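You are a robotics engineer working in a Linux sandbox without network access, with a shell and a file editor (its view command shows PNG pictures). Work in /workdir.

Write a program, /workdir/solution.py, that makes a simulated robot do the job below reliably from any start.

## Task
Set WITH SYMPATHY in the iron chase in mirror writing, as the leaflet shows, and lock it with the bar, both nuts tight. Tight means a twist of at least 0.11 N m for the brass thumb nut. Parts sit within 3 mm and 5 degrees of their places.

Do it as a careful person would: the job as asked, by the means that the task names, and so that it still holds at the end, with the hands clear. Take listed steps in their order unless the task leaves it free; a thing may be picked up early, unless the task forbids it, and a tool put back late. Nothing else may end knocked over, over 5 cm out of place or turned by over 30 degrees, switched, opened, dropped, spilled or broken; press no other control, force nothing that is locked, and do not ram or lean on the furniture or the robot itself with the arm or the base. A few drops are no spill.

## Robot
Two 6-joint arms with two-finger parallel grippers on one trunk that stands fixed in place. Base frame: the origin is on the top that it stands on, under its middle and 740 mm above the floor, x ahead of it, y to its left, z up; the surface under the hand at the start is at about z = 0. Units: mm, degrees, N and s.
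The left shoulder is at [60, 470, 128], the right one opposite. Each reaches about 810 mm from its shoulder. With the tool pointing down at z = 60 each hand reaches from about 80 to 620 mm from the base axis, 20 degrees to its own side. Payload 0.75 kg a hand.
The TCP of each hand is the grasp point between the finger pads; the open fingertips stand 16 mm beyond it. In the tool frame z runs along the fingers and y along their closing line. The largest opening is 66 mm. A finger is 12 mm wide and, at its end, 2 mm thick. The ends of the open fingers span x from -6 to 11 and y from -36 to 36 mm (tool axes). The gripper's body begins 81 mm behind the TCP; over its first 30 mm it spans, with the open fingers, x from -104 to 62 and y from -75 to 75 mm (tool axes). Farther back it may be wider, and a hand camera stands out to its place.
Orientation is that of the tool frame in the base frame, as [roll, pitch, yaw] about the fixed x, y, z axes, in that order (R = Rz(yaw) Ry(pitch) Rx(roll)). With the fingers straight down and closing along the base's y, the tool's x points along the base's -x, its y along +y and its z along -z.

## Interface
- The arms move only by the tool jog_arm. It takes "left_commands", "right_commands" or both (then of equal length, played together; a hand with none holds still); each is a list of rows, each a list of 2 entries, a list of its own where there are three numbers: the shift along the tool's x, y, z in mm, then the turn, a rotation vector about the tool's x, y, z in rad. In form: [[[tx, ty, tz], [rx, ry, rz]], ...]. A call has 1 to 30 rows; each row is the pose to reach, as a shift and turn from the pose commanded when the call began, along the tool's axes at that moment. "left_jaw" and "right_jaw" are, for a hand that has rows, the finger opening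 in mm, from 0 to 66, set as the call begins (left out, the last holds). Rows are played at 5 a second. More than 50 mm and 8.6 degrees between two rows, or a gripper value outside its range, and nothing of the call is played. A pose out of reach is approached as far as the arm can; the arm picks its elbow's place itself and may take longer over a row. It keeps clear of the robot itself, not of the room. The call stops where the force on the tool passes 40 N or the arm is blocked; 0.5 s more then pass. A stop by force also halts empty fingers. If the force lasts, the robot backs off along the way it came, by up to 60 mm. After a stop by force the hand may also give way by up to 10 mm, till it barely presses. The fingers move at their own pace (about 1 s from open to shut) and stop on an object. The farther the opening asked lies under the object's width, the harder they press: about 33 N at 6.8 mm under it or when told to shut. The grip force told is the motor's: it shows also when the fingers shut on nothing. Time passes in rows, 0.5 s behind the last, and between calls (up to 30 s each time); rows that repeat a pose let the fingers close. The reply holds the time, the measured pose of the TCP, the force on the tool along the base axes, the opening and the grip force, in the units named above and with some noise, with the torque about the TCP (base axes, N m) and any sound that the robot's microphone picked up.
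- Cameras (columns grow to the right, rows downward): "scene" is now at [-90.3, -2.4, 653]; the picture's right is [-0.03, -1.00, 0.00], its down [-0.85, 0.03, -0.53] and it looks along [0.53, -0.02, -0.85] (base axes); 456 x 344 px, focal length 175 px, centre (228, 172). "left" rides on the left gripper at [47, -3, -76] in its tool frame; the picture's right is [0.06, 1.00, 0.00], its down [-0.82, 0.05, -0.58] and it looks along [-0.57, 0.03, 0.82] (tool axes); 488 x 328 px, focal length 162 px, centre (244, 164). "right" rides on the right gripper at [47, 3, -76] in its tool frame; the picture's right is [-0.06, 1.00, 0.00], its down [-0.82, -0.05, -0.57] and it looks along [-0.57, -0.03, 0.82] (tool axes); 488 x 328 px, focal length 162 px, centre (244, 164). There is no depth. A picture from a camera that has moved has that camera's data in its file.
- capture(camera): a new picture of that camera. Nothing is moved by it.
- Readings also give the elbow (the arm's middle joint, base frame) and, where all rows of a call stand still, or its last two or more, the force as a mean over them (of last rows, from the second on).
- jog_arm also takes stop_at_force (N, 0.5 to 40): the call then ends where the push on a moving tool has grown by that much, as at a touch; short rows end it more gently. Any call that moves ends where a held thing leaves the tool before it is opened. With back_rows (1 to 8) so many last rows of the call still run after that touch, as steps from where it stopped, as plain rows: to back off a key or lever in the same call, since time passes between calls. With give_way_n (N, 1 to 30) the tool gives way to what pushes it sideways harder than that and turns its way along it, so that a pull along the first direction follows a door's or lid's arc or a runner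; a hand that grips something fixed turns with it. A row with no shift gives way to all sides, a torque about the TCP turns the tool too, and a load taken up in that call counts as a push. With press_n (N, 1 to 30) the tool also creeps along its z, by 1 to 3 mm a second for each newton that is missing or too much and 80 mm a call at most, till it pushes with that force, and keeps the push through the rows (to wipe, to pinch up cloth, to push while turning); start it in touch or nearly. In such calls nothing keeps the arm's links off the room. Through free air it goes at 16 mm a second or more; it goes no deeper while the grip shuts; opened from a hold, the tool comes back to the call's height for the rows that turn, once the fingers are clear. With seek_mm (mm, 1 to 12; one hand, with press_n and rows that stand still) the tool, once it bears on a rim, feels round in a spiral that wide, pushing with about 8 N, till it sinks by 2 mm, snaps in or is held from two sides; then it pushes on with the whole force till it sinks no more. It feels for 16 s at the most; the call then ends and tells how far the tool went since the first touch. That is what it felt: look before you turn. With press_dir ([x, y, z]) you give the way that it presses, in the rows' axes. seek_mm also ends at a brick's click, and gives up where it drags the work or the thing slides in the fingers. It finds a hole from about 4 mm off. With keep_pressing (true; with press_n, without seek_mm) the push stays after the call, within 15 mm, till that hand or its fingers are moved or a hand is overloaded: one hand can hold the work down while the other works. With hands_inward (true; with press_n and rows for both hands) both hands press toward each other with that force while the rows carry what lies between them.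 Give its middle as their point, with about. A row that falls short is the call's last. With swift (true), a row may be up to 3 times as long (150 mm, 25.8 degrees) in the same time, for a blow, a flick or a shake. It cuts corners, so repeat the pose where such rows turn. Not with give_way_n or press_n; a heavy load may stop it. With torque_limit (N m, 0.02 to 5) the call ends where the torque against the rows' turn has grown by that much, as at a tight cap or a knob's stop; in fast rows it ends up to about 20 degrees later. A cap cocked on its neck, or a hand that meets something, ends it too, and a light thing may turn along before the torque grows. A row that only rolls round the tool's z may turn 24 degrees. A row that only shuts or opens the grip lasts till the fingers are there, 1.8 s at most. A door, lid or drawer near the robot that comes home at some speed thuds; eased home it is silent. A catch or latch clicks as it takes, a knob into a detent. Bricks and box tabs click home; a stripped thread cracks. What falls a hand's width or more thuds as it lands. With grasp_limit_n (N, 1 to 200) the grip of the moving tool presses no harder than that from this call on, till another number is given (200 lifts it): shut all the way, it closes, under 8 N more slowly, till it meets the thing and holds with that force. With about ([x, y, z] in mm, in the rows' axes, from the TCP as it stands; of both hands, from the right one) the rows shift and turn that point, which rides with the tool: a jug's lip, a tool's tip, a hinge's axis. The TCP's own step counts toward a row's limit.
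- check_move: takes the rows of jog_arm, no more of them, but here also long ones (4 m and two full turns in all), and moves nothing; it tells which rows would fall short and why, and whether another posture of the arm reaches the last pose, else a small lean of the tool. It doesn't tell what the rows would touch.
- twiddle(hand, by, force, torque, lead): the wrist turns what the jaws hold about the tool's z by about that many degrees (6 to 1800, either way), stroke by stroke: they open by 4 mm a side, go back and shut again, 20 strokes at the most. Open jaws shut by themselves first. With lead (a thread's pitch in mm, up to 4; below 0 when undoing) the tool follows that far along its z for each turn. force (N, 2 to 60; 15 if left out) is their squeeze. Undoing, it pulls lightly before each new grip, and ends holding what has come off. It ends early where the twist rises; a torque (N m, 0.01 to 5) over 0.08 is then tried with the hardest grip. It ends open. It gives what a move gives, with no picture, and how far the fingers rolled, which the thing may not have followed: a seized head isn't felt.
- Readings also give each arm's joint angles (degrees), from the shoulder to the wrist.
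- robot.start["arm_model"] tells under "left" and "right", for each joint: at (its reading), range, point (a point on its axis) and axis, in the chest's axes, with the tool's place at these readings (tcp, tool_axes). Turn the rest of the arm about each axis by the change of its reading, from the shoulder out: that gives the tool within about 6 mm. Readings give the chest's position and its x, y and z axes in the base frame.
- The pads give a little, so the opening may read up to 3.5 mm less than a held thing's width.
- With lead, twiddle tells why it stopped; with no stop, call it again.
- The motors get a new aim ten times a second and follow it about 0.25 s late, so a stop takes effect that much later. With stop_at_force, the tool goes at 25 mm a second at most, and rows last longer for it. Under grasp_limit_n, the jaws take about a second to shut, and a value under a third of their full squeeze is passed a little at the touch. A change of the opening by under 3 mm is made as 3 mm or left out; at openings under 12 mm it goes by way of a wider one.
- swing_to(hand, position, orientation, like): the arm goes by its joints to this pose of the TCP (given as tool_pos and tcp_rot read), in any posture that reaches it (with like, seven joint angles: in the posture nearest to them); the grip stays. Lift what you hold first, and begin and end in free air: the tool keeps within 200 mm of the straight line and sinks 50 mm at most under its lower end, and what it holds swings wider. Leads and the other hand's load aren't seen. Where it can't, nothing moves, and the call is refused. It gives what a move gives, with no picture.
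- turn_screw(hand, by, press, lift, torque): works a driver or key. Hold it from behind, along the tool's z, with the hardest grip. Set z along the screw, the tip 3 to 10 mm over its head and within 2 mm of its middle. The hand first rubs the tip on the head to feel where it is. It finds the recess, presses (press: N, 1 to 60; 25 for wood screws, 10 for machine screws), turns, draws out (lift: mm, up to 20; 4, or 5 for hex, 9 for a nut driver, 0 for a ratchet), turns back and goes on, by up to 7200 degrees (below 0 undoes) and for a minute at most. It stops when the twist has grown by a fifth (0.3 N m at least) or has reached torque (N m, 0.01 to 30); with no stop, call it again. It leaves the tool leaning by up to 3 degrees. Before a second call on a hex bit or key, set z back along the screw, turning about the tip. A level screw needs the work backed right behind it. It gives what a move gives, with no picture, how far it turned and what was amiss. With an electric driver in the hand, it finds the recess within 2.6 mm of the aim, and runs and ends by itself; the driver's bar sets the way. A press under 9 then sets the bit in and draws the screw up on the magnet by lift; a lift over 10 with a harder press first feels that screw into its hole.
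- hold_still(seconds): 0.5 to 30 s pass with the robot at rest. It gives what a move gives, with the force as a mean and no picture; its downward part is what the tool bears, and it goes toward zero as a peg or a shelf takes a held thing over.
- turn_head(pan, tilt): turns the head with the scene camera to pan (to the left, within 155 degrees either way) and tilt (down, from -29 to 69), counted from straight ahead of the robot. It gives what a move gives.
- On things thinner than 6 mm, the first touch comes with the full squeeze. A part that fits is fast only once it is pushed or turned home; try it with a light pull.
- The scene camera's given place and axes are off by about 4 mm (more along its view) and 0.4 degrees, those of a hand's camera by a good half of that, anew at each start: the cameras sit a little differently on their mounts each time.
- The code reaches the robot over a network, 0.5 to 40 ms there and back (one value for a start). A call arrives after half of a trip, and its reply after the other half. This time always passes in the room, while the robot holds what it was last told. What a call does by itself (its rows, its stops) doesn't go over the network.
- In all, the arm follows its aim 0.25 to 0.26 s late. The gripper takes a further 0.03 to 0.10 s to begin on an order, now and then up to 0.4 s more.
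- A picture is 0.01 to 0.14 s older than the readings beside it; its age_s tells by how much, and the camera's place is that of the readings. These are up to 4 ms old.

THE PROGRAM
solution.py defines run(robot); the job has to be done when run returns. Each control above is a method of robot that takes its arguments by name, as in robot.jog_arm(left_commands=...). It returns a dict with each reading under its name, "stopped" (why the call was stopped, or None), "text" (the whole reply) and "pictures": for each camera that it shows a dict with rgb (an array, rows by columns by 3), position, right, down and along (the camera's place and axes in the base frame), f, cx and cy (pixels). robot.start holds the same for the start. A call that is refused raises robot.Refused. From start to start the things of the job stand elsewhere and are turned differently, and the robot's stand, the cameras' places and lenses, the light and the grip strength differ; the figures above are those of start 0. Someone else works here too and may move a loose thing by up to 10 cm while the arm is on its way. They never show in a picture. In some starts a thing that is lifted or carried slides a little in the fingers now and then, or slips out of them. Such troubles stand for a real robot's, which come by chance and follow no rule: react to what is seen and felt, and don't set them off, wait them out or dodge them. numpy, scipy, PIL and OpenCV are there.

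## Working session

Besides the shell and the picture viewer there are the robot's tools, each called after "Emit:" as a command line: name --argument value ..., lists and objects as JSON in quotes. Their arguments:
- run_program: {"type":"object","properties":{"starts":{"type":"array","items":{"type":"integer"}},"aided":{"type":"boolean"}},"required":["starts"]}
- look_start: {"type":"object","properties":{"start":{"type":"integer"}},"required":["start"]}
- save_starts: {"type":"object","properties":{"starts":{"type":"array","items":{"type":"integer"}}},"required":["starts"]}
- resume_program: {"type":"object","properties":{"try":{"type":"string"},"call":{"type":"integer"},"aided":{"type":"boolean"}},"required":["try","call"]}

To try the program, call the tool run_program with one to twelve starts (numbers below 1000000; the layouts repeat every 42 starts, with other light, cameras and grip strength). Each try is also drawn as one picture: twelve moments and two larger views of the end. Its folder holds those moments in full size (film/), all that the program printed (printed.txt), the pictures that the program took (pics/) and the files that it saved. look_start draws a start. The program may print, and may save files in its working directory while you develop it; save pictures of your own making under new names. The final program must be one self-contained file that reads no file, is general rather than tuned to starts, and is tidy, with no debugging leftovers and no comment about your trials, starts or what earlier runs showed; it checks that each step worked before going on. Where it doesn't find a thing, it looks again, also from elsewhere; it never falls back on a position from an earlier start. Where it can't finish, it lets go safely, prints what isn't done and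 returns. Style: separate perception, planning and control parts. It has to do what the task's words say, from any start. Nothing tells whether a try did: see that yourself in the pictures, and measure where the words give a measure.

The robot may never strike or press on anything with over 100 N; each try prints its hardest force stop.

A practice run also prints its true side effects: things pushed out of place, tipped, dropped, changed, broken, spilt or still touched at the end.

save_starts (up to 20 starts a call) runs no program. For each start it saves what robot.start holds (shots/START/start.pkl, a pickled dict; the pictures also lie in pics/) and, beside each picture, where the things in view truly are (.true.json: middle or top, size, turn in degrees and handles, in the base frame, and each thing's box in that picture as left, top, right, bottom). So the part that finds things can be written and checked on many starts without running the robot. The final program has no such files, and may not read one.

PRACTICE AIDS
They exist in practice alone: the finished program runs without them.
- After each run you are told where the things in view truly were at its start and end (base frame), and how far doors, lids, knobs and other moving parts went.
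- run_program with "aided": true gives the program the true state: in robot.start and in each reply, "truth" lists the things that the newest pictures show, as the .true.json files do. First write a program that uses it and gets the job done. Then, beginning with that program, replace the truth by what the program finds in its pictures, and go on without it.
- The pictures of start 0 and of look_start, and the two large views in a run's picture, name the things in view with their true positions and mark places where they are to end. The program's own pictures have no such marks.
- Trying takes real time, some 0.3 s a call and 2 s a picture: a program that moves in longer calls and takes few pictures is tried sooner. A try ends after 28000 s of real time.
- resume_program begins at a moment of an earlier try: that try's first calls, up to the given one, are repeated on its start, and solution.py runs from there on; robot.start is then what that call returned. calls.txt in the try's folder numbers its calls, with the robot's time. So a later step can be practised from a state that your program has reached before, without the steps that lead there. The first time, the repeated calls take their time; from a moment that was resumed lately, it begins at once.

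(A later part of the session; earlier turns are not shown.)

```bash
cd /workdir; sed -n 285,408p src/80*
```

```text
            tries.append(fit_edges(start, [view], [], (7, 4, 2.5, 1.5), (3, 0.3, 3, 0.01, 0.2, 0.015), tool[:3, :3]))
        best = max(tries, key=lambda found: found.gain + 3 * (found is tries[0]))
        say('    held', f'm{best.match:.2f} n{best.support:.0f}', tries.index(best), difference(inverse(tool) @ best.frame, arm.held) * DD, arm.opening)  #dev
        if best.match < 0.4:
            raise Trouble(f'the {part.shape.name} is not seen in the fingers')
        part.frame, arm.held = best.frame, inverse(tool) @ best.frame
        return view

    def let_go(self, arm, spare=11):
        part = arm.load
        part.frame, part.flat = arm.tool() @ arm.held, False
        arm.load = None
        arm.set_jaw(arm.opening + spare)
        self.scout.back_off(arm)

    def check_rest(self, arm, part, expected):
        KIND[0] = 'rest'  #dev
        view = arm.look()
        if within(part, self.bench.chase):
            self.scout.check_chase(view)
        self.scout.find_again(part, view, expected)

    def lay_down(self, arm, target, rest):
        part = arm.load
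        self.scout.travel(arm, shift(z=55) @ target @ inverse(arm.held))
        with contextlib.suppress(Trouble):
            self.check_load(arm)
        goal = shift(z=1) @ target @ inverse(arm.held)
        arm.reach(shift(z=14) @ goal)
        with contextlib.suppress(Trouble):
            arm.creep(goal)
        rep(arm, '    down', goal)  #dev
        if arm.miss(goal) > 10:
            raise Trouble(f'the {part.shape.name} could not be laid down')
        self.let_go(arm)
        self.check_rest(arm, part, rest)

    def _tool(self, arm, target, x, y, z, roll=0.0):
        """The tool's pose that has the load so far from a target, in the chase's axes."""
        return self.bench.chase.frame @ nudged(target, np.array([x, y, z, roll, 0, 0])) @ inverse(arm.held)

    def _aim(self, arm):
        if not self.scout.check_chase(self.check_load(arm)):
            raise Trouble('the chase is not where it was')

    def _bring(self, arm, target, *offset, limit=6.0):
        """Creeps with the load to an offset from a target, within a limit. Returns the offset that it has got to."""
        goal = self._tool(arm, target, *offset)
        arm.creep(goal, 4)
        rep(arm, '    bring' + str(np.round(offset[:3], 1)), goal)  #dev
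        if arm.miss(goal, 3) > limit:
            raise Trouble(f'the {arm.load.shape.name} met something on its way')
        return difference(inverse(self.bench.chase.frame) @ arm.tool() @ arm.held, target)[:3]

    def set_block(self, arm, index, target):
        """Lowers a block beside its place, slides it against the back and its neighbour, and eases off.

        The narrow I would topple under the push along the row, so the next block slides it home."""
        neighbour = index > 0 and SLOTS[index - 1].shape is not STRIP
        gap = max(self.strays(self.filled[index - 1], index - 1)[1][1], 0) if neighbour else 0
        self.scout.travel(arm, self._tool(arm, target, -4, gap + 4, 45))
        self._aim(arm)
        arm.reach(self._tool(arm, target, -4, gap + 4, 28), 12)
        if SLOTS[index].spare < 10:
            self._close_row(arm, target, gap)
        else:
            self._bring(arm, target, -4, gap + 4, 1.5, limit=3)
            self._bring(arm, target, 1.2, gap + 3, 1.2)
            if arm.load.shape is not BLOCKS['I']:
                y = self._bring(arm, target, 1.2, -2.2, 1.5)[1]
                self._bring(arm, target, 1.2, y + 0.8, 1.5)
        self.let_go(arm)

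    def _close_row(self, arm, target, gap):
        """Packs a row with its last block held above the chase's wall, then lowers that along its neighbour."""
        for ease in (-0.6, 0.4, -1.3, 1):
            self._bring(arm, target, -2.5, gap + 3, 16, limit=3.5)
            y = self._bring(arm, target, -2.5, -2, 15.5)[1]
            if self._bring(arm, target, -2.5, y + ease, 5.5, limit=NEVER)[2] < 10.2:
                self._bring(arm, target, -2.5, y + 0.6, 1.5, limit=3.5)
                return self._bring(arm, target, 1.2, y + 0.6, 1.5)
            self._bring(arm, target, -2.5, y + 1, 27, limit=NEVER)
            self._aim(arm)
        raise Trouble(f'the {arm.load.shape.name} does not fit in its row')

    def set_strip(self, arm, index, target):
        """Dips one end of a strip in, touches the wall with it, and lays the strip a finger's room from the type."""
        back = min(SLOTS[index].spare - 1.3, 15)
        entry = -back + 2.5 * (back < 15)
        self.scout.travel(arm, self._tool(arm, target, entry, 3.5, 45))
        self._aim(arm)
        arm.reach(self._tool(arm, target, entry, 3.5, 32, DIP), 12)
        for side in (1, -1):
            for x, y, z in ((entry, 3.5, 18.5), (-back, 3.5, 17), (-back, 3.5, 13), (-back, -2.3, 13)):
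                self._bring(arm, target, x, side * y, z, side * DIP)
            if self._bring(arm, target, -back, -side, 3, limit=NEVER)[2] < 8:
                return self.let_go(arm, 5)
        raise Trouble('the strip does not go down')

    def push_strip(self, part, index):
        """Pushes a strip that lies in the chase up to the type, which packs the row."""
        choice = self.planner.push(SLOTS[index])
        if choice is None:
            raise Trouble('the strip is out of reach')
        arm, tool = choice[0], inverse(self.bench.chase.frame) @ choice[1]
        self.scout.travel(arm, backed_off(self.bench.chase.frame @ shift(-15) @ tool), PUSH_OPENING)
        self.check_rest(arm, part, part.frame)
        if part not in self.bench.parts or not self.is_placed(part, index):
            raise Trouble('the strip does not lie flat in the chase')
        chase, behind = self.bench.chase.frame, self.offset(part, index)[0] - 7
        arm.reach(chase @ shift(behind, 0, 16) @ tool)
        for ahead in (behind, 5.5, -5):
            arm.creep(chase @ shift(ahead) @ tool)
            rep(arm, '    push', chase @ tool)  #dev
        self.scout.back_off(arm)
        self.check_rest(arm, part, chase @ SLOTS[index].frame)
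        if part in self.bench.parts and self.is_packed(part, index):
            self.mark_set(part, index)

    def _peck(self, arm, target, aside, above, holes):
        """Lowers the load onto the studs' tops, harder if it seems to give. True if they have gone into its holes."""
        feet = np.array([(0, y, -arm.load.shape.half[2]) for y in holes])
        for push in (5, 8):
            arm.creep(self._tool(arm, target, *aside, above - push), 2)
```

```bash
cd /workdir; cat src/60*
```

```text
SAFE_HEIGHT = 60.0
PUSH_OPENING, NUT_OPENING = 56, 35
NEVER = np.inf
STANCES = [np.eye(3)] + [turned(angle) for turned in (ry, rx) for angle in (np.pi / 2, -np.pi / 2)] + [rx(np.pi)]
NUT_HOLD = pose(ry(np.pi), (3.3, 0, NUT_HALF[2] - 15 + TIP[2]))
Pick = collections.namedtuple('Pick', 'cost arm grasp opening')
Move = collections.namedtuple('Move', 'cost part pick target rest')


class Grasp(collections.namedtuple('Grasp', 'hold width cost roll', defaults=[0.0])):
    """The tool's pose on a part. Fingers that come in rolled aside turn the part to themselves as they shut."""

    @property
    def entry(self):
        return self.hold @ pose(rx(self.roll), TIP) @ shift(*-TIP) if self.roll else self.hold


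def grasp_at(tip, closing, approach, width, cost):
    return Grasp(pose(np.c_[np.cross(closing, approach), closing, approach], tip) @ shift(*-TIP), width, cost)


def shallow_grasps(shape, axis, top, depth, pitches):
    """Grasps from above whose fingertips reach just so deep, as the chase's walls allow no more."""
    return [grasp_at((top - depth + 5 * abs(np.sin(pitch))) * UP, sign * np.eye(3)[axis],
                     turn(pitch * np.eye(3)[axis]) @ -UP, 2 * shape.half[axis], (pitch / (25 * DEG)) ** 2)
            for pitch in np.array(pitches) * DEG for sign in (-1, 1)]


def slid(grasps, distances):
    return [Grasp(shift(y=distance) @ grasp.hold, grasp.width, grasp.cost + abs(distance) / 20)
            for distance in distances for grasp in grasps]


@functools.lru_cache
def setting_grasps(shape):
    """The grasps in which a part can be put in its place."""
    if shape is NUT:
        return [Grasp(yaw @ NUT_HOLD, 2 * NUT_HALF[0], 0) for yaw in symmetries(NUT)]
    if shape is BAR:
        return shallow_grasps(shape, 0, shape.half[2], 9, (0, -12, 12, -24, 24))
    if shape is STRIP:
        return slid(shallow_grasps(shape, 0, shape.half[2], 6, (0, -12, 12, -24, 24)), (0, -22, 22))
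    return shallow_grasps(shape, 1, shape.half[2] - GLYPH_HEIGHT, 6.3, (0, -10, 10, -20, 20, -30, 30))


@functools.lru_cache
def carrying_grasps(shape):
    """Grasps through a part's middle from all round it."""
    if shape is NUT:
        closings, tip = [(rz(yaw)[:, 0], 2 * NUT_HALF[0], 0) for yaw in np.arange(0, 180, 30) * DEG], 3 * UP
    else:
        axes = (0, 2) if shape in (STRIP, BAR) else (0, 1, 2)
        closings, tip = [(np.eye(3)[axis], 2 * shape.half[axis], axis == 2) for axis in axes], -UP
    grasps = [grasp_at(tip, sign * closing, turn(angle * closing) @ (np.eye(3)[0] if closing[2] else -UP), width, cost)
              for closing, width, cost in closings for sign in (-1, 1) for angle in np.arange(0, 360, 10) * DEG]
    return slid(grasps, (0, -35, 35, -70, 70)) if shape is STRIP else grasps


@functools.lru_cache
def awkward_grasps(shape):
    """Grasps for a part that is hemmed in: nearer to its outside, off its middle or with the hand leaning away."""
    grasps = []
    for hold, width, cost, _ in carrying_grasps(shape):
        spare = max((shape.half / (np.abs(hold[:3, 2]) + 1e-6)).min() - 6, 0)
        grasps += [Grasp(hold @ shift(aside, 0, -back * spare), width, cost + 2 * back + abs(roll + aside) / 5, roll * DEG)
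                   for back in (0, 1) for aside, roll in ((0, 0), (-4, 0), (4, 0), (0, -10), (0, 10), (0, -18), (0, 18))]
    return grasps


def backed_off(tools, height=SAFE_HEIGHT + 18):
    """The poses from which the tool comes in along its fingers, and from which its camera sees the goal."""
    tips = tools[..., 2, 3] + tools[..., 2, :3] @ TIP
    result = np.array(tools)
    result[..., :3, 3] -= tools[..., :3, 2] * 48
    result[..., 2, 3] += np.maximum(height - tips + 48 * tools[..., 2, 2], 0)
    return result


class Planner:
    """Chooses grasps, resting places, ways and viewpoints that the arms reach and that touch nothing."""

    def __init__(self, bench, arms, base):
        self.bench, self.arms, self.base = bench, arms, base
        self.failures = []
        self.fixtures = [MAT_SOLID, LEAFLET_SOLID, (base @ shift(z=300), np.array([50, 50, 300]))]
        self.fixtures += [(shift(47, y, MAT_TOP + 4), np.array([3.5, 3.5, 4])) for y in (-152, 152)]
        for arm in arms:
            foot = base @ shift(*arm.chain.shoulder[:2])
            self.fixtures += [(foot @ pose(rz(yaw * DEG)), np.array([101, 42, 16])) for yaw in (0, 45, 90, 135)]
            self.fixtures += [(foot @ pose(rz(yaw * DEG)), np.array([58, 45, 160])) for yaw in (0, 60, 120)]

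    def obstacles(self, *but):
        return self.fixtures + [solid for part in self.bench.parts if part not in but for solid in part.solids()]

    def strain(self, arm, tools):
        """What it costs an arm to work at these poses; infinite where it can't."""
        joints = arm.solve(tools)
        slack = np.minimum(arm.chain.slack(joints), arm.chain.slack(arm.solve(backed_off(tools))))
        tilt = np.arccos(np.clip(-tools[..., 2, 2], -1, 1))
        wrist = tools[..., :2, 3] - 130 * tools[..., :2, 2]
        crowding = sum(np.exp((160 - np.linalg.norm(wrist - column[:2, 3], axis=-1)) / 30)
                       for column in (self.base, arm.calibration.shoulder))
        cost = 3 * np.exp(-np.maximum(slack, 0) / (7 * DEG)) + (tilt / (30 * DEG)) ** 2 + np.minimum(crowding, 5)
        cost = cost + (np.maximum(65 * DEG - np.nan_to_num(joints[..., 2]), 0) / (25 * DEG)) ** 2
        for failed_arm, failed in self.failures:
            if failed_arm is arm:
                apart = np.linalg.norm((tools - failed)[..., :3, :] * (40, 40, 40, 1), axis=(-2, -1))
                cost = cost + 3 * np.exp(-(apart / 25) ** 2)
        return np.where((slack > 2 * DEG) & (tilt < 52 * DEG), cost, NEVER)

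    def _arc(self, arm, start, end, points):
        """Postures from one to another, lifted where the hand or its load would sink on the way."""
        postures = np.linspace(start, end, 2 + int(np.abs(end - start)[:5].max() / (6 * DEG) + abs(end - start)[5] / (20 * DEG)))
        tools = np.array([arm.tool_at(joints) for joints in postures])
        lowest = (tools[:, 2, :3] @ points[:, :3].T).min(1) + tools[:, 2, 3]
        tools[1:-1, 2, 3] += np.maximum(min(SAFE_HEIGHT + 15, max(lowest[0], lowest[-1], SAFE_HEIGHT)) - lowest[1:-1], 0)
        return list(arm.solve(tools[1:]))

    def route(self, arm, start, goal, load=None, carried=None, before=(), after=(), room=4.0):
        """A free way from a posture to a tool pose, or None; the robot is asked about the whole trip."""
        points = hand_points(66) if load is None else np.vstack([hand_points(50), load])
        solids, end = self.obstacles(carried), arm.solve(goal)
        ends = [arm.tool_at(start), goal]
        raised = [shift(z=max(150 - tool[2, 3], 0)) @ tool for tool in ends]
        central = [shift(x=np.clip(-10 - tool[0, 3], -110, 130)) @ tool for tool in raised]
        for vias in ([], raised, central, central[:1], central[1:]):
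            stops = [start] + [arm.solve(tool) for tool in vias] + [end]
            if arm.chain.slack(np.array(stops[1:])).min() <= 0:
                continue
            path = [joints for a, b in zip(stops, stops[1:]) for joints in self._arc(arm, a, b, points)]
            if (arm.chain.slack(np.array(path)).min() > -4 * DEG
                    and all(clearance(arm.tool_at(joints), points, solids) > room for joints in path[:-1])
                    and arm.permits([*before, *path, *after])):
                return path
        return None

    def _pick(self, part, arm, grasp, cost):
        """The pick with the widest opening that leaves the fingers room, or None."""
        tool, solids = part.frame @ grasp.entry, self.obstacles(part)
        shut = clearance(tool, hand_points(round(grasp.width)), solids)
        for spare in (14, 9, 6) if shut > 1 else ():
            room = min(shut, clearance(tool, hand_points(round(grasp.width + spare)), solids))
            if room > (1 if spare == 6 else min(shut - 0.5, 2.5)):
                return Pick(cost + 3 * np.exp(-room / 1.5) + (14 - spare) / 10, arm, grasp, round(grasp.width + spare))
        return None

    def _picks(self, part, grasps, extra=None):
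        tools, picks = part.frame @ np.array([grasp.entry for grasp in grasps]), []
        for arm in self.arms:
            costs = self.strain(arm, tools) + [grasp.cost for grasp in grasps] + (extra[arm] if extra else 0)
            picks += [self._pick(part, arm, grasps[index], costs[index]) for index in np.nonzero(costs < NEVER)[0]]
        return sorted(filter(None, picks), key=lambda pick: pick.cost)

    def _workable(self, move):
        arm, hold = move.pick.arm, move.pick.grasp.hold
        take, leave = move.part.frame @ move.pick.grasp.entry, move.target @ hold
        above, load = arm.solve(backed_off(take)), load_points(move.part.shape, inverse(hold))
        there = self.route(arm, arm.joints, backed_off(take), after=[arm.solve(take)])
        return there is not None and self.route(arm, above, shift(z=55) @ leave, load, move.part, there,
                                                [arm.solve(leave)]) is not None

    def _setting_costs(self, shape, goals):
        """For each arm and setting grasp, the cheapest of the goals and its cost."""
        grasps = setting_grasps(shape)
        tools = np.array(goals)[:, None] @ np.array([grasp.hold for grasp in grasps])
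        free = np.array([[clearance(tool, hand_points(40), self.fixtures) > 2 for tool in row] for row in tools])
        costs = {arm: np.where(free, self.strain(arm, tools), NEVER) for arm in self.arms}
        return grasps, {arm: cost.min(0) for arm, cost in costs.items()}, {arm: cost.argmin(0) for arm, cost in costs.items()}

    def direct(self, part, goals):
        """A move that takes a part straight to one of its goals, or None."""
        grasps, costs, best = self._setting_costs(part.shape, goals)
        for pick in self._picks(part, grasps, costs)[:8]:
            index = next(index for index, grasp in enumerate(grasps) if grasp is pick.grasp)
            move = Move(pick.cost, part, pick, goals[best[pick.arm][index]], None)
            if self._workable(move):
                return move
        return None

    def _free_spots(self, part):
        """Places on the mat with room round them, and a cost for how crowded each is."""
        spots = lattice(np.arange(-115.0, 116, 23), np.arange(-375.0, 376, 25), [MAT_TOP + 6])
        room = (MAT_HALF + 25 - np.abs(spots[:, :2])).min(1)
        for frame, half in self.obstacles(part)[1:]:
            room = np.minimum(room, np.linalg.norm(np.maximum(np.abs(apply(inverse(frame), spots)) - half, 0), axis=1))
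        return spots[room > 26] * (1, 1, 0), 4 * np.exp((26 - room[room > 26]) / 14)

    @staticmethod
    def _releases(shape, pick, stance):
        """The ways to hold a part on or nearly on a face so that it settles there, each with a cost."""
        closing, approach = pick.grasp.hold[:3, 1:3].T
        if abs(stance[2] @ closing) < 0.1:
            footing = 7 if shape is NUT else np.abs(np.cross(stance[2], closing)) @ shape.half
            steadiness = max(np.arctan2(footing, np.abs(stance[2]) @ shape.half) / DEG - 15, 0) * (footing < 30)
            tilts = [tilt * closing for tilt in (0, -10, 10, -20, 20) if abs(tilt) <= steadiness]
        else:
            tilts = np.array([(0, -45, 0), (0, 45, 0)] if shape is BAR else [])
        for tilt in tilts:
            rotation = stance @ turn(tilt * DEG)
            release = pose(rotation, np.abs(rotation[2]) @ shape.half * UP)
            if shape is NUT and stance[2, 2] > 0.9:
                release[2, 3] -= 5.8 * np.sin(lean(release))
            if rotation[2] @ approach < -np.cos(46 * DEG):
                yield tilt @ tilt / 14 ** 2, release

    def _restings(self, part, picks, goals=None):
        """Moves that lay a part down elsewhere, the best first: upright, and where it can then be set."""
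        spots, crowding = self._free_spots(part)
        yaws = np.arange(0, 360, 30) * DEG
        places = np.array([pose(rz(yaw), spot + MAT_TOP * UP) for spot in spots for yaw in yaws])
        ways = np.linalg.norm(places[:, :3, 3] - part.centre, axis=1)
        worth = np.repeat(crowding, len(yaws)) + ways / 400 + 2 * (ways < 30)
        if goals:
            grasps, costs, _ = self._setting_costs(part.shape, goals)
            tools = places[:, None] @ shift(z=part.shape.half[2]) @ np.array([grasp.hold for grasp in grasps])
            onward = [self.strain(arm, tools) + costs[arm] + [grasp.cost for grasp in grasps] for arm in self.arms]
            worth += np.minimum(np.min(onward, (0, 2)), 15)
            worth += np.linalg.norm(places[:, :3, 3] - goals[0][:3, 3], axis=1) / 400
        solids, load = self.obstacles(part), load_points(part.shape, np.eye(4))

        def has_room(move):
            hand = hand_points(round(move.pick.grasp.width + 10))
            return (clearance(move.target @ move.pick.grasp.hold, hand, solids) > 1.5
                    and clearance(shift(z=3) @ move.target, load, solids[1:]) > 8)

        for stance in STANCES[:1] if part.shape in (STRIP, BAR) else STANCES:
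            moves, rest = [], pose(stance, np.abs(stance[2]) @ part.shape.half * UP)
            for pick in picks:
                for cost, release in self._releases(part.shape, pick, stance):
                    total = pick.cost + cost + worth + self.strain(pick.arm, places @ release @ pick.grasp.hold)
                    moves += [Move(total[index], part, pick, places[index] @ release, places[index] @ rest)
                              for index in np.argsort(total)[:12 + 400 // len(picks)] if total[index] < NEVER]
            yield from itertools.islice(filter(has_room, sorted(moves, key=lambda move: move.cost)[:600]), 12)

    def relay(self, part, goals=None):
        """A move that takes a part to a better place on the mat, or None."""
        for grasps in (carrying_grasps, awkward_grasps):
            picks = self._picks(part, grasps(part.shape))[:120]
            move = next(filter(self._workable, self._restings(part, picks, goals)), None) if picks else None
            if move:
                return move
        return None

    def unload(self, arm):
        """A move that lays down what a hand holds, or None."""
        hold, load = inverse(arm.held), load_points(arm.load.shape, arm.held)
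        moves = self._restings(arm.load, [Pick(0, arm, Grasp(hold, arm.opening + 1, 0), 0)])
        return next((move for move in moves
                     if self.route(arm, arm.joints, shift(z=55) @ move.target @ hold, load, arm.load)), None)

    def make_room(self, part):
        """A move that takes away a loose neighbour of a part that can't be gripped."""
        points = load_points(part.shape, np.eye(4))
        gaps = {other: clearance(shift(z=50) @ part.frame, points, [(shift(z=50) @ frame, half) for frame, half in other.solids()])
                for other in self.bench.loose if other is not part}
        near = sorted((other for other in gaps if gaps[other] < 20), key=gaps.get)
        return next(filter(None, map(self.relay, near[:3])), None)

    def next_move(self, parts, goals):
        """The next move toward having one of the parts at a goal: straight there, by way of the mat, or of a neighbour."""
        for plan in (lambda part: self.direct(part, goals), lambda part: self.relay(part, goals), self.make_room):
            moves = list(filter(None, map(plan, parts)))
            if moves:
                return min(moves, key=lambda move: move.cost)
        return None

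    def push(self, slot):
        """The arm and the tool pose at which open fingers just touch a strip that lies in its place."""
        tools, tips = [], hand_points(PUSH_OPENING)[:, :3]
        for tilt in np.array([-10, 0, 10, 20]) * DEG:
            tool = pose(tool_down(0, tilt), (0, 0, 6 - STRIP_HALF[2])) @ shift(*-TIP)
            low = apply(tool, tips)[apply(tool, tips)[:, 2] < STRIP_HALF[2] + 1]
            tools.append(self.bench.chase.frame @ slot.frame @ shift(-low[:, 0].max() - STRIP_HALF[0] - ROUNDING) @ tool)
        return self.easiest(tools)

    def easiest(self, tools):
        """The arm and the one of these tool poses that suit each other best."""
        choices = [(cost + arm.parked + np.abs(arm.solve(tool) - arm.joints)[5] / 3, arm, tool)
                   for arm in self.arms for cost, tool in zip(self.strain(arm, np.array(tools)), tools) if cost < NEVER]
        return min(choices, key=lambda choice: choice[0])[1:] if choices else None

    def viewpoints(self, points, normals, count, heights, tilts, pitch, seen=(), arms=None):
        """Picks arms and tool poses whose pictures together show these bits of surface best."""
        reach = 1.3 * max(heights)
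        axes = [np.arange(low - reach, high + reach, pitch) for low, high in zip(points.min(0)[:2], points.max(0)[:2])]
        places = lattice(*axes, heights)
        places = places[(places[:, 0] > -230) & (places[:, 0] < 140)]
        rotations = [tool_down(yaw, tilt) for yaw in np.arange(0, 360, 30) * DEG for tilt in np.array(tilts) * DEG]
        tools = np.tile(np.array([pose(rotation) for rotation in rotations]), (len(places), 1, 1))
        tools[:, :3, 3] = np.repeat(places, len(rotations), axis=0)
        arms = arms or self.arms
        strains = np.array([self.strain(arm, tools) + 0.5 * arm.parked for arm in arms])
        usable = np.nonzero(strains.min(0) < 6)[0]
        usable = RANDOM.permutation(usable)[:int(1.2e6 / len(points))]
        tools, strain, takers = tools[usable], strains.min(0)[usable], strains.argmin(0)[usable]

        def shown(cameras):
            sight = np.float32(points)[None] - np.float32(cameras[:, None, :3, 3])
            distance = np.linalg.norm(sight, axis=-1)
            x, y, z = np.moveaxis(sight @ np.float32(cameras[:, :3, :3]), -1, 0)
            free = (np.abs(x) < 1.3 * z) & (np.abs(y) < 0.9 * z) & ((y < -0.3 * z) | (np.abs(x) < 0.22 * z + 0.25 * np.maximum(y, 0)))
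            facing = np.maximum(-(sight * np.float32(normals)).sum(-1) / distance, 0)
            return free * (facing * 150 / np.maximum(distance, 130)) ** 2

        showing = shown(tools @ np.array([arm.calibration.mount for arm in arms])[takers])
        need = np.exp(-1.5 * shown(np.array([view.frame for view in seen])).sum(0)) if seen else np.ones(len(points))
        showing, chosen, solids = 1 - np.exp(-1.5 * showing), [], self.obstacles()
        for _ in range(count):
            merit = showing @ np.float32(need) * np.exp(-strain / 12)
            for index in np.argsort(-merit)[:40]:
                arm, strain[index] = arms[takers[index]], NEVER
                if clearance(tools[index], hand_points(66), solids) > 12 and self.route(arm, arm.joints, tools[index]):
                    chosen.append((arm, tools[index]))
                    need = need * (1 - showing[index])
                    break
        return chosen
```

```bash
cd /workdir; cat src/40*
```

```text
# ======================================================================================================
# Perception: the parts
# ======================================================================================================

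RANDOM = np.random.default_rng(0)
FLAT = (3, 3, 1e-3, 1e-5, 1e-5, 0.15)
CUBE_TURNS = Rotation.create_group('O').as_matrix().round()


def ray_hits(eye, rays, solids, margin=0.0):
    """How far along each of the rays it enters each of the solids; infinite where it misses."""
    frames, halves = np.array([frame for frame, _ in solids]), np.array([half - margin for _, half in solids])[:, None]
    start = (eye - frames[:, None, :3, 3]) @ frames[:, :3, :3]
    pace = 1 / (rays @ frames[:, :3, :3] + 1e-9)
    first, second = (-halves - start) * pace, (halves - start) * pace
    enter, leave = np.minimum(first, second).max(-1), np.maximum(first, second).min(-1)
    return np.where((enter < leave) & (leave > 0), enter, np.inf)


def screened(eye, points, solids):
    """Which of the points lie behind one of the solids, seen from the eye."""
    if not len(solids) or not len(points):
        return np.zeros(len(points), bool)
    return (ray_hits(eye, points - eye, solids, 0.6) < 1).any(0)


def scenery(view, parts):
    """The colour class and the tone that each pixel would have if there were only these upright parts."""
    depths, colours = np.full(view.labels.shape, np.inf), np.zeros_like(view.labels)
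    tones = np.zeros(view.labels.shape, np.float32)
    for part in parts:
        pixels = np.argwhere(view.outline(part).T)
        depth = ray_hits(view.frame[:3, 3], view.rays(pixels + 0.5) @ view.frame[:3, :3].T, part.solids()).min(0)
        front = depth < depths[pixels[:, 1], pixels[:, 0]]
        at = pixels[front, 1], pixels[front, 0]
        depths[at], colours[at], tones[at] = depth[front], part.shape.colour, part.shape.tone
        if part.shape.name in BLOCKS:
            face = apply(inverse(part.frame), view.on_level(pixels[front] + 0.5, part.centre[2] + BLOCK_HEIGHT / 2 - 1))
            tones[at] *= 1 - part.shape.ink[np.int32(np.clip(face[:, :2] + (24, 16), 0, (47, 31))) @ (32, 1)]
    return colours, tones


def foreground(view, parts, shape):
    """A copy of a view without these parts: they count as hidden where they look like the shape, else as mat."""
    colours, tones = view.scenery = view.scenery or scenery(view, parts)
    known = (view.labels == shape.colour) & ndimage.maximum_filter(colours == shape.colour, 5)
    known &= (view.tones > ndimage.minimum_filter(tones, 3) - 0.35) & (view.tones < ndimage.maximum_filter(tones, 3) + 0.35)
    result = copy.copy(view)
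    result.labels = np.where(known, np.where(np.abs(view.tones - shape.tone) < 0.4, HIDDEN, MAT), view.labels)
    return result


def views_of(views, points, count):
    """The views that show most of these points, and show them largest."""
    merit = [(view.labels_at(points) != HIDDEN).mean() / np.linalg.norm(points.mean(0) - view.frame[:3, 3]) ** 2
             for view in views]
    return [views[index] for index in np.argsort(merit)[::-1][:count] if merit[index] > 1 / 600 ** 2]


def visible_edges(view, edges, frame, solids):
    toward = unit(apply(inverse(frame), view.frame[:3, 3]) - edges[:, :3])
    facing = np.minimum((edges[:, 6:9] * toward).sum(1), (edges[:, 9:12] * toward).sum(1))
    edges = edges[facing > edges[:, 18]]
    points = apply(frame, edges[:, :3])
    return edges[(view.labels_at(points) != HIDDEN) & ~screened(view.frame[:3, 3], points, solids)]


def find_edges(view, edges, frame, reach):
    """Searches across each edge's image. Returns the normals, the offsets found, their clarity and weight."""
    points = apply(frame, edges[:, :3])
    pixels = view.project(points)
    along = 10 * (view.project(points + 0.1 * edges[:, 3:6] @ frame[:3, :3].T) - pixels)
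    outward = view.project(points + 0.1 * edges[:, 12:15] @ frame[:3, :3].T) - pixels
    tangent = unit(along)
    normal = tangent[:, ::-1] * (1, -1)
    normal *= np.where((normal * outward).sum(1, keepdims=True) < 0, -1, 1)
    offsets = np.arange(-reach - 1.5, reach + 1.6, 0.5)
    profile = 0
    for aside in (-0.8, 0, 0.8):
        at = ((pixels + aside * tangent - 0.5)[:, None] + normal[:, None] * offsets[:, None]).astype(np.float32)
        profile = profile + cv2.remap(view.rgb, at, None, cv2.INTER_CUBIC, borderMode=cv2.BORDER_REPLICATE) / 3
    step = (profile[:, :-4] - profile[:, 4:]) * view.balance
    size = np.linalg.norm(step, axis=-1)
    clarity = size / np.sqrt(profile[:, 2:-2].mean(-1) + 20)
    peak = (size[:, 1:-1] >= size[:, :-2]) & (size[:, 1:-1] > size[:, 2:])
    tinted = (step[:, 1:-1] * edges[:, None, 15:18]).sum(-1) >= -0.03 * size[:, 1:-1]
    merit = np.sqrt(clarity[:, 1:-1]) * peak * tinted / (1 + (offsets[3:-3] / reach) ** 2)
    each, best = np.arange(len(edges)), merit.argmax(1) + 1
    before, top, after = (size[each, best + k] for k in (-1, 0, 1))
    found = offsets[best + 2] + 0.25 * np.clip((after - before) / np.maximum(2 * top - before - after, 1e-6), -1, 1)
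    clarity = np.clip(clarity[each, best] / 1.2, 0, 1) ** 2 * (merit.max(1) > 0)
    return normal, (pixels * normal).sum(1) + found, clarity, np.minimum(np.linalg.norm(along, axis=1) / 3, 1)


def fit_edges(part, views, solids, reaches, spread=(5, 5, 5, 0.2, 0.2, 0.2), axes=np.eye(3)):
    """Moves a part till its edges lie on those in the views; spread tells how far, along and about the axes."""
    start, axes = part.frame, np.kron(np.eye(2), axes)
    prior = axes @ np.diag(np.array(spread, float) ** -2) @ axes.T
    own = part.solids() if len(part.shape.boxes) > 1 else []
    shown = [(view, visible_edges(view, part.shape.edges, start, solids + own)) for view in views]
    shown = [(view, edges) for view, edges in shown if len(edges)]
    part.match = part.gain = part.support = 0.0
    if not shown:
        return part
    local = np.vstack([edges[:, :3] for _, edges in shown])
    cameras = np.concatenate([np.tile(view.frame, (len(edges), 1, 1)) for view, edges in shown])
    lenses = np.vstack([np.tile(view.lens, (len(edges), 1)) for view, edges in shown])
    for reach in reaches:
        normal, target, clarity, weight = map(np.concatenate, zip(*[
            find_edges(view, edges, part.frame, reach) for view, edges in shown]))
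        plane = np.c_[normal * lenses[:, :1], (normal * lenses[:, 1:]).sum(1) - target]
        plane = np.einsum('nij,nj->ni', cameras[:, :3, :3], plane)
        for width in (reach / 2, reach / 3, reach / 4):
            points = apply(part.frame, local)
            sight = points - cameras[:, :3, 3]
            slope = plane / (sight * cameras[:, :3, 2]).sum(1, keepdims=True)
            error, slope = (slope * sight).sum(1), np.c_[slope, np.cross(points - part.centre, slope)]
            trust = weight * clarity / (1 + (error / width) ** 2) ** 2
            information = slope.T @ (slope * trust[:, None])
            pull = prior @ difference(start, part.frame) - slope.T @ (trust * error)
            part.frame = nudged(part.frame, np.linalg.solve(information + prior, pull))
    matched = weight * clarity / (1 + (error / 0.7) ** 4)
    part.support, part.information = weight.sum(), information
    part.match, part.gain = matched.sum() / (part.support + 3), matched.sum() - 0.4 * part.support
    return part


def box_rotations(boxes):
    tilts = Rotation.from_rotvec(np.c_[boxes[:, 4:6], np.zeros(len(boxes))])
    return (tilts * Rotation.from_rotvec(boxes[:, 3:4] * UP)).as_matrix()


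class Silhouettes:
    """Rates boxes (x, y, foot, yaw, two tilts, half size) by the area of one colour that their images cover."""

    SIGNS = lattice(*[(-1, 1)] * 3)
    # Each face's corners, in the order in which they run round it as seen from outside.
    FACES = np.array([[0, 1, 3, 2], [0, 4, 5, 1], [0, 2, 6, 4], [4, 6, 7, 5], [2, 3, 7, 6], [1, 5, 7, 3]])
    EDGES = np.array([pair for pair in itertools.combinations(range(8), 2) if pair[0] ^ pair[1] in (1, 2, 4)])

    def __init__(self, views, worth, place, known=()):
        self.views, self.sums = views, []
        for view in views:
            area, taken = np.float32(worth)[view.labels], np.any([view.outline(part) for part in known], 0)
            sums = np.cumsum(cv2.GaussianBlur(np.where(taken, np.minimum(area, 0), area), (0, 0), 1), axis=1)
            sums -= sums[:, int(np.clip(view.project(place)[0], 0, sums.shape[1] - 1)), None]
            sight = place - view.frame[:3, 3]
            self.sums.append(sums * np.float32(150 * (sight @ view.frame[:3, 2]) ** 3 / (sight @ sight) / view.lens[0] ** 2))
        rounds = [set(zip(face, np.roll(face, -1))) for face in self.FACES]
        self.sense = np.array([[((b, a) in sides) - ((a, b) in sides) for a, b in self.EDGES] for sides in rounds])

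    def rate(self, boxes):
        rotations, halves = box_rotations(boxes), boxes[:, 6:]
        centres = boxes[:, :3] + (np.abs(rotations[:, 2]) * halves).sum(1, keepdims=True) * UP
        corners = centres[:, None] + (self.SIGNS * halves[:, None]) @ rotations.transpose(0, 2, 1)
        count = 6 if halves.max() < 30 else 16
        places, total = ((np.arange(count) + 0.5) / count)[:, None], 0
        for view, sums in zip(self.views, self.sums):
            eye = np.einsum('nj,nji->ni', view.frame[:3, 3] - centres, rotations)
            outline = np.c_[eye < -halves, eye > halves] @ self.sense
            pixels = view.project(corners)
            start, run = pixels[:, self.EDGES[:, 0]], pixels[:, self.EDGES[:, 1]] - pixels[:, self.EDGES[:, 0]]
            at = np.clip(start[:, :, None] + run[:, :, None] * places - (1, 0.5), -9, 999).astype(np.float32)
            values = cv2.remap(sums, at.reshape(len(boxes), -1, 2), None, cv2.INTER_LINEAR, borderMode=cv2.BORDER_REPLICATE)
            area = (values.reshape(len(boxes), 12, count).mean(2) * run[..., 1] * outline).sum(1)
            total = total + area * (((corners - view.frame[:3, 3]) @ view.frame[:3, 2]).min(1) > 20)
        return total / len(self.views)

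    def search(self, boxes, spread, penalty=lambda boxes: 0, rounds=14):
        for index in range(rounds + 1):
            best = boxes[np.argsort(penalty(boxes) - self.rate(boxes))[:10]]
            steps = RANDOM.normal(size=(110, 9)) * (RANDOM.random((110, 9)) < 0.6) * spread * 0.84 ** index
            boxes = np.vstack([best, best[RANDOM.integers(len(best), size=110)] + steps])
        box = best[:1]
        rotation, half = box_rotations(box)[0], box[0, 6:]
        return pose(rotation, box[0, :3] + np.abs(rotation[2]) @ half * UP), half


def block_misfit(boxes):
    """How far the sizes of boxes are from that of any block."""
    halves = boxes[:, 6:][:, list(itertools.permutations(range(3)))]
    return 4 * ((halves - np.clip(halves, (5.8, 14.9, 10.5), (22.2, 14.9, 11))) ** 2).sum(2).min(1)


def ink_on_face(views, frame, solids):
    """How much of each square millimetre of a block's glyph face looks inked, and how well it is seen."""
    points = apply(frame, lattice(np.arange(48) - 23.5, np.arange(32) - 15.5, [BLOCK_HEIGHT / 2 - 1]))
    ink, weight = np.zeros((2, len(points)))
    for view in views:
        sight = view.frame[:3, 3] - apply(frame, UP * BLOCK_HEIGHT / 2)
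        facing = unit(sight) @ frame[:3, 2]
        if facing > 0.25:
            seen = np.nonzero(view.labels_at(points) == WOOD)[0]
            seen = seen[~screened(view.frame[:3, 3], points[seen], solids)]
            sharpness = (facing * 150 / np.linalg.norm(sight)) ** 2
            ink[seen] += sharpness * (1 - view.labels_at(points[seen], view.tones))
            weight[seen] += sharpness
    return ink / (weight + 1e-9), weight / (weight + 0.3)


def legibility(part, views, solids):
    """How much of a block's glyph is seen where it should be: near 1 for all, 0 or less for none."""
    (ink, weight), glyph = ink_on_face(views, part.frame, solids), part.shape.ink
    return weight @ (glyph * (2 * ink - glyph)) / (glyph @ glyph)


def read_block(views, frame, half, solids, count=4):
    """The likeliest blocks to fill a box, by its size and the glyph seen on one of its faces."""
    ranked = []
    for rotation in CUBE_TURNS:
        size, turned = np.abs(rotation.T @ half), frame @ pose(rotation)
        misfits = {shape: 3 * ((size - shape.half + 0.8 * UP) ** 2).sum() for shape in BLOCKS.values()}
        if min(misfits.values()) < 45:
            turned = turned @ shift(z=0.8)
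            ink, weight = ink_on_face(views, turned, solids)
            ranked += [(misfit - weight @ (shape.ink * (2 * ink - shape.ink)) + 0.01 * lean(turned), shape, turned)
                       for shape, misfit in misfits.items()]
    return [Part(shape, turned) for _, shape, turned in sorted(ranked, key=lambda entry: entry[0])[:count]]


def occupancy(views, points, colour):
    """How surely each point lies in something of a colour, by the views that look down on it."""
    votes, seen = np.zeros((2, len(points)))
    for view in views:
        sight = view.frame[:3, 3] - points
        steep = np.nonzero(sight[:, 2] > 0.5 * np.linalg.norm(sight, axis=1))[0]
        labels = view.labels_at(points[steep])
        seen[steep] += labels != HIDDEN
        votes[steep] += labels == colour
    return np.maximum(2 * votes - seen, 0) / np.maximum(seen, 2)


def covered(places, part, margin):
    """Which of the places on the table lie under a part, or within a margin of it."""
    return (np.abs(apply(inverse(part.frame), places + part.centre[2] * UP)) < part.shape.half + margin).all(1)


def footprint_fits(cells, half, pitch):
    """For each cell, how well a part's footprint there fits the occupied cells, and at which yaw."""
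    reach = int(np.hypot(*half[:2]) / pitch) + 3
    offsets = lattice(*[np.arange(-reach, reach + 1) * pitch] * 2)
    yaws = np.arange(0, np.pi, 4 * DEG) if half.max() > 30 else [0]
    fits = []
    for yaw in yaws:
        beyond = (np.abs(offsets @ rz(yaw)[:2, :2]) - half[:2]).max(1).reshape(2 * reach + 1, -1)
        inside, around = beyond <= 0, (beyond > 4) & (beyond < 12)
        kernel = inside / inside.sum() - (0.7 if half.max() > 30 else 0.3) * around / around.sum()
        fits.append(cv2.filter2D(cells, -1, np.float32(kernel), borderType=cv2.BORDER_CONSTANT))
    return np.max(fits, 0), np.array(yaws)[np.argmax(fits, 0)]


class Bench:
    """The parts as last seen."""

    PITCH = 4.0
    WORTH = {WOOD: (0, -1, -1, -1, 1, -0.3), BRASS: (0, -0.6, -1, -1, -0.2, 1), STEEL: (0, -1, 0, 1, 0, 0)}

    def __init__(self):
        self.parts = []

    def of(self, shape):
        return [part for part in self.parts if part.shape is shape]

    @property
    def chase(self):
        return self.of(CHASE)[0]

    @property
    def forme(self):
        """The chase and what is set in it."""
        return [part for part in self.parts if part.set or part.shape is CHASE]

    @property
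    def loose(self):
        return [part for part in self.parts if not part.set and part.shape is not CHASE]

    def solids(self, centre, radius, but=None):
        near = [part for part in self.parts if part is not but
                and np.linalg.norm(part.centre - centre) < radius + np.linalg.norm(part.shape.half)]
        return [MAT_SOLID] + [solid for part in near for solid in part.solids()]

    def around(self, part, but=None):
        return self.solids(part.centre, np.linalg.norm(part.shape.half) + 25, but or part)

    def level(self, places, chase=True):
        """The height of the table, the mat or the chase's floor at these places."""
        height = MAT_TOP * (np.abs(places[..., :2]) < MAT_HALF + 1).all(-1)
        for part in self.of(CHASE) * chase:
            inside = (np.abs((places[..., :2] - part.centre[:2]) @ part.frame[:2, :2]) < CHASE_HALF[:2]).all(-1)
            height = np.where(inside, part.centre[2] + CHASE_FLOOR, height)
        return height

    def supports(self, place, radius):
        """The heights of the faces round a place on which a part may lie."""
        eye, rays = np.r_[place[:2], 2000], lattice(*[np.linspace(-radius, radius, 7)] * 2, [-2000])
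        hits = ray_hits(eye, rays, [MAT_SOLID] + [solid for part in self.forme for solid in part.solids()])
        return np.unique(np.round(2000 * np.maximum(1 - hits.min(0), 0)))

    def foregrounds(self, views, shape):
        return [foreground(view, self.forme, shape) for view in views] if self.forme else views

    def _laid_flat(self, shape, frame):
        """The part lying on the face that is nearly down in this pose; None if there is no such face."""
        axis = np.abs(frame[2, :3]).argmax()
        upright = frame[:3, axis] * np.sign(frame[2, axis])
        gap = self.level(frame[:3, 3], shape is not CHASE) + shape.half[axis] - frame[2, 3]
        if np.delete(np.abs(frame[2, :3]) * shape.half, axis).max() > 2.6 + shape.half.max() / 35 or abs(gap) > 5:
            return None
        return Part(shape, nudged(frame, np.r_[gap * UP, np.cross(upright, UP)]))

    def fit(self, part, views, reaches=(4, 2.5, 1.5), but=None):
        """Fits a part to the views: lying flat if it seems to, else freely."""
        solids, start = self.around(part, but), part.frame
        fit_edges(part, views, solids, reaches, (3, 3, 1.5, 0.04, 0.04, 0.2) if part.flat else (4, 4, 4, 0.2, 0.2, 0.2))
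        part.frame, part.flat, part.views = settled(part.shape, part.frame), False, views
        for frame, near in ((part.frame, (2, 1.5)), (start, reaches)):
            flat = None if part.flat else self._laid_flat(part.shape, frame)
            if flat and fit_edges(flat, views, solids, near, FLAT).match > (0.75 if part.shape is STRIP else 0.85) * part.match:
                part.frame, part.match, part.gain, part.flat = flat.frame, flat.match, flat.gain, True
        part.sure = part.match > 0.55 and (part.sure or part.shape.name not in BLOCKS)
        return part

    def refit(self, part, views):
        """Fits a part that may have slid a little: from its pose, and from places round that if need be."""
        starts = [part.frame] + [shift(*spot) @ part.frame for radius in (2.5, 5.5) for spot in circle(radius, 6)]
        tries = [self.fit(Part(part.shape, part.frame), views, (5, 3, 2, 1.5), part)]
        if tries[0].match < 0.65:
            tries += [self.fit(Part(part.shape, start), views, but=part) for start in starts]
        best = max(tries, key=lambda found: found.gain)
        part.frame, part.flat, part.views, part.match, part.gain = best.frame, best.flat, views, best.match, best.gain
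        part.sure = best.sure or part.sure and best.match > 0.55
        return part

    def track(self, part, view):
        """Fits a part to a new view, starting from where it was. Returns how far off that was, None if it's gone."""
        spread = FLAT if part.flat else (2.5, 2.5, 1.2, 0.05, 0.05, 0.1)
        found = fit_edges(Part(part.shape, part.frame), [view], self.around(part), (4, 2.5, 1.5), spread)
        self.last = found  #dev
        if found.match < np.clip(0.6 * part.match, 0.38, 0.5):
            return None
        moved = np.linalg.norm(found.corners - part.corners, axis=1).max()
        part.frame, part.views = found.frame, part.views[-7:] * int(moved < 2.5) + [view]
        return moved

    def read_again(self, part):
        """Reads a block anew from its views. True if it is the same block, lying the same way."""
        found = self.best_block(part.views, part.frame, part.shape.half, part)
        if found is None:
            return True
        same = found.shape is part.shape and any(
            np.linalg.norm(difference(found.frame @ turned, part.frame)[3:]) < 0.5 for turned in symmetries(part.shape))
        say('    read', same, desc(found))  #dev
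        if not same and found.gain > fit_edges(Part(part.shape, part.frame), part.views, self.around(part), (1.5,)).gain:
            self.parts[self.parts.index(part)] = found
            return False
        part.sure = found.sure and same
        return True

    def move(self, part, frame):
        """Gives a part a new pose; the chase takes along what is set in it."""
        for other in self.parts if part.shape is CHASE else ():
            if other.set:
                other.frame = frame @ inverse(part.frame) @ other.frame
        part.frame = frame

    def best_block(self, views, frame, half, but=None):
        solids = self.solids(frame[:3, 3], 50, but)
        choices = [self.fit(choice, views, but=but) for choice in read_block(views, frame, half, solids)]
        if not choices:
            return None
        block = max(choices, key=lambda part: part.gain)
        block.sure = block.match > 0.55 and legibility(block, views, solids) > 0.5
        return block

    def find_block(self, views, place):
        """Finds a block near a place: first lying level, then leaning anyhow."""
        silhouettes = Silhouettes(self.foregrounds(views, BLOCKS['W']), self.WORTH[WOOD], place, [
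            part for part in self.loose if part.shape.colour == WOOD and part.sure
            and np.linalg.norm(part.centre - place) < 35 + part.shape.half.max()])
        boxes = np.r_[place[:2], 0, 0, 0, 0, 13, 13, 12] + RANDOM.uniform(-1, 1, (400, 9)) * (7, 7, 0, 0.8, 0, 0, 7, 7, 4)
        supports, spread = self.supports(place, 10), np.array([3, 3, 0, 0.2, 0, 0, 2, 2, 2])
        boxes[:, 2] = RANDOM.choice(supports, 400)
        found = [self.best_block(views, *silhouettes.search(boxes, spread, block_misfit))]
        for _ in range(2):
            if found[-1] is None or found[-1].match < 0.6:
                boxes[:, 2] = RANDOM.uniform(supports[0] - 3, supports[-1] + 3, 400)
                boxes[:, 3:6] = RANDOM.uniform(-1, 1, (400, 3)) * (np.pi, 0.6, 0.6)
                spread[2:6] = 3, 0.25, 0.25, 0.25
                found.append(self.best_block(views, *silhouettes.search(boxes, spread, block_misfit, 20)))
        return max(filter(None, found), key=lambda part: part.gain, default=None)

    def find_other(self, shape, views, place, yaw):
        """Finds a part that isn't a block, in the same way. Of a nut, the outline of its head is looked for."""
        silhouettes = Silhouettes(self.foregrounds(views, shape), self.WORTH[shape.colour], place)
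        half, lift = ((10, 10, 5.5), 9) if shape is NUT else (shape.half, 0)
        boxes = np.array([np.r_[place[:2], foot + lift, yaw, 0, 0, half] for foot in self.supports(place, max(half))])
        leaning = {CHASE: [], NUT: [rz(a) @ ry(b) for a, b in lattice(range(0, 360, 30), (45, 90, 135)) * DEG]}.get(
            shape, [ry(angle * DEG) for angle in range(0, 180, 30)])
        level = [np.eye(3), {CHASE: rz(np.pi), NUT: rx(np.pi)}.get(shape, ry(np.pi / 2))]
        found = []
        for stances, spread in ((level, (3, 3, lift / 3, 0.03, 0, 0)), (level + leaning, (4, 4, 5, 0.05, 0.08, 0.08))):
            if not found or leaning and max(part.match for part in found) < 0.72:
                frame, _ = silhouettes.search(boxes, np.r_[spread, 0, 0, 0])
                found += [self.fit(Part(shape, frame @ pose(stance) @ shift(z=-lift / 2)), views) for stance in stances]
        say('     stances', *[f'{part.gain:.0f}' for part in found])  #dev
        return max(found, key=lambda part: part.gain)

    def has_room(self, part):
        """Whether a part can be there: it neither floats nor lies in another."""
        if any((np.abs(apply(inverse(other.frame), part.centre)) < other.shape.half + 3).all() for other in self.loose):
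            return False
        skin = np.vstack([box_points(centre - half, centre + half, 5, 0) for centre, half in part.shape.boxes])
        cores = [(frame, half - 3.5) for other in self.forme for frame, half in other.solids()]
        return clearance(part.frame, skin, self.around(part)) < 7 and clearance(shift(z=9) @ part.frame, skin, [
            (shift(z=9) @ frame, half) for frame, half in cores]) > 0

    def lacks(self, shape):
        """Whether a part of a shape is still to be found; None stands for any block."""
        if shape:
            return len(self.of(shape)) < NEEDED[shape]
        return any(sum(part.sure or part.set for part in self.of(block)) < NEEDED[block] for block in BLOCKS.values())

    def _occupied(self, views, places, shape):
        """How surely something like a shape, and not yet known, stands at each of the places."""
        views, ground = self.foregrounds(views, shape), places + self.level(places, False)[:, None] * UP
        cells = np.max([occupancy(views, ground + height * UP, shape.colour) for height in (5, 12, 19)], 0)
        for chase in self.of(CHASE):
            over = covered(places, chase, 10)
            for height in (26, 33, 40):
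                cells[over] = np.maximum(cells[over], occupancy(views, ground[over] + height * UP, shape.colour))
        cells[(np.abs(apply(inverse(LEAFLET_SOLID[0]), places + 12 * UP)) < LEAFLET_SOLID[1]).all(1)] = 0
        for part in self.loose:
            cells[covered(places, part, 5)] = 0
        return np.float32(cells)

    def discover(self, views, low, high):
        """Adds the parts that the views show between two corners and that aren't known yet."""
        axes = [np.arange(a, b, self.PITCH) for a, b in zip(low, high)]
        places = lattice(*axes, [0.0])
        for shape in filter(self.lacks, (CHASE, BAR, NUT, STRIP, None)):
            cells = self._occupied(views, places, shape or BLOCKS['W']).reshape(len(axes[0]), -1)
            fits, yaws = map(np.ravel, footprint_fits(cells, shape.half if shape else np.ones(3) * 8, self.PITCH))
            for _ in range(6 if shape else 30):
                index = fits.argmax()
                if fits[index] < 0.35 or not self.lacks(shape):
                    break
                place = places[index] + (self.level(places[index], False) + 12) * UP
                outline = apply(pose(rz(yaws[index]), place), (shape or NUT).corners)
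                chosen = views_of(views, np.vstack([outline, place]), 7)
                part = chosen and (self.find_other(shape, chosen, place, yaws[index]) if shape
                                   else self.find_block(chosen, place))
                say('   seed', shape and shape.name, place, f'{fits[index]:.2f}', part and desc(part), part and self.has_room(part))  #dev
                fits[np.linalg.norm(places - places[index], axis=1) < (30 if shape else 12)] = 0
                if part and part.match > (0.45 if self.forme and within(part, self.chase) else 0.35) and self.has_room(part):
                    self.parts.append(part)
                    fits[covered(places, part, 7)] = 0
```

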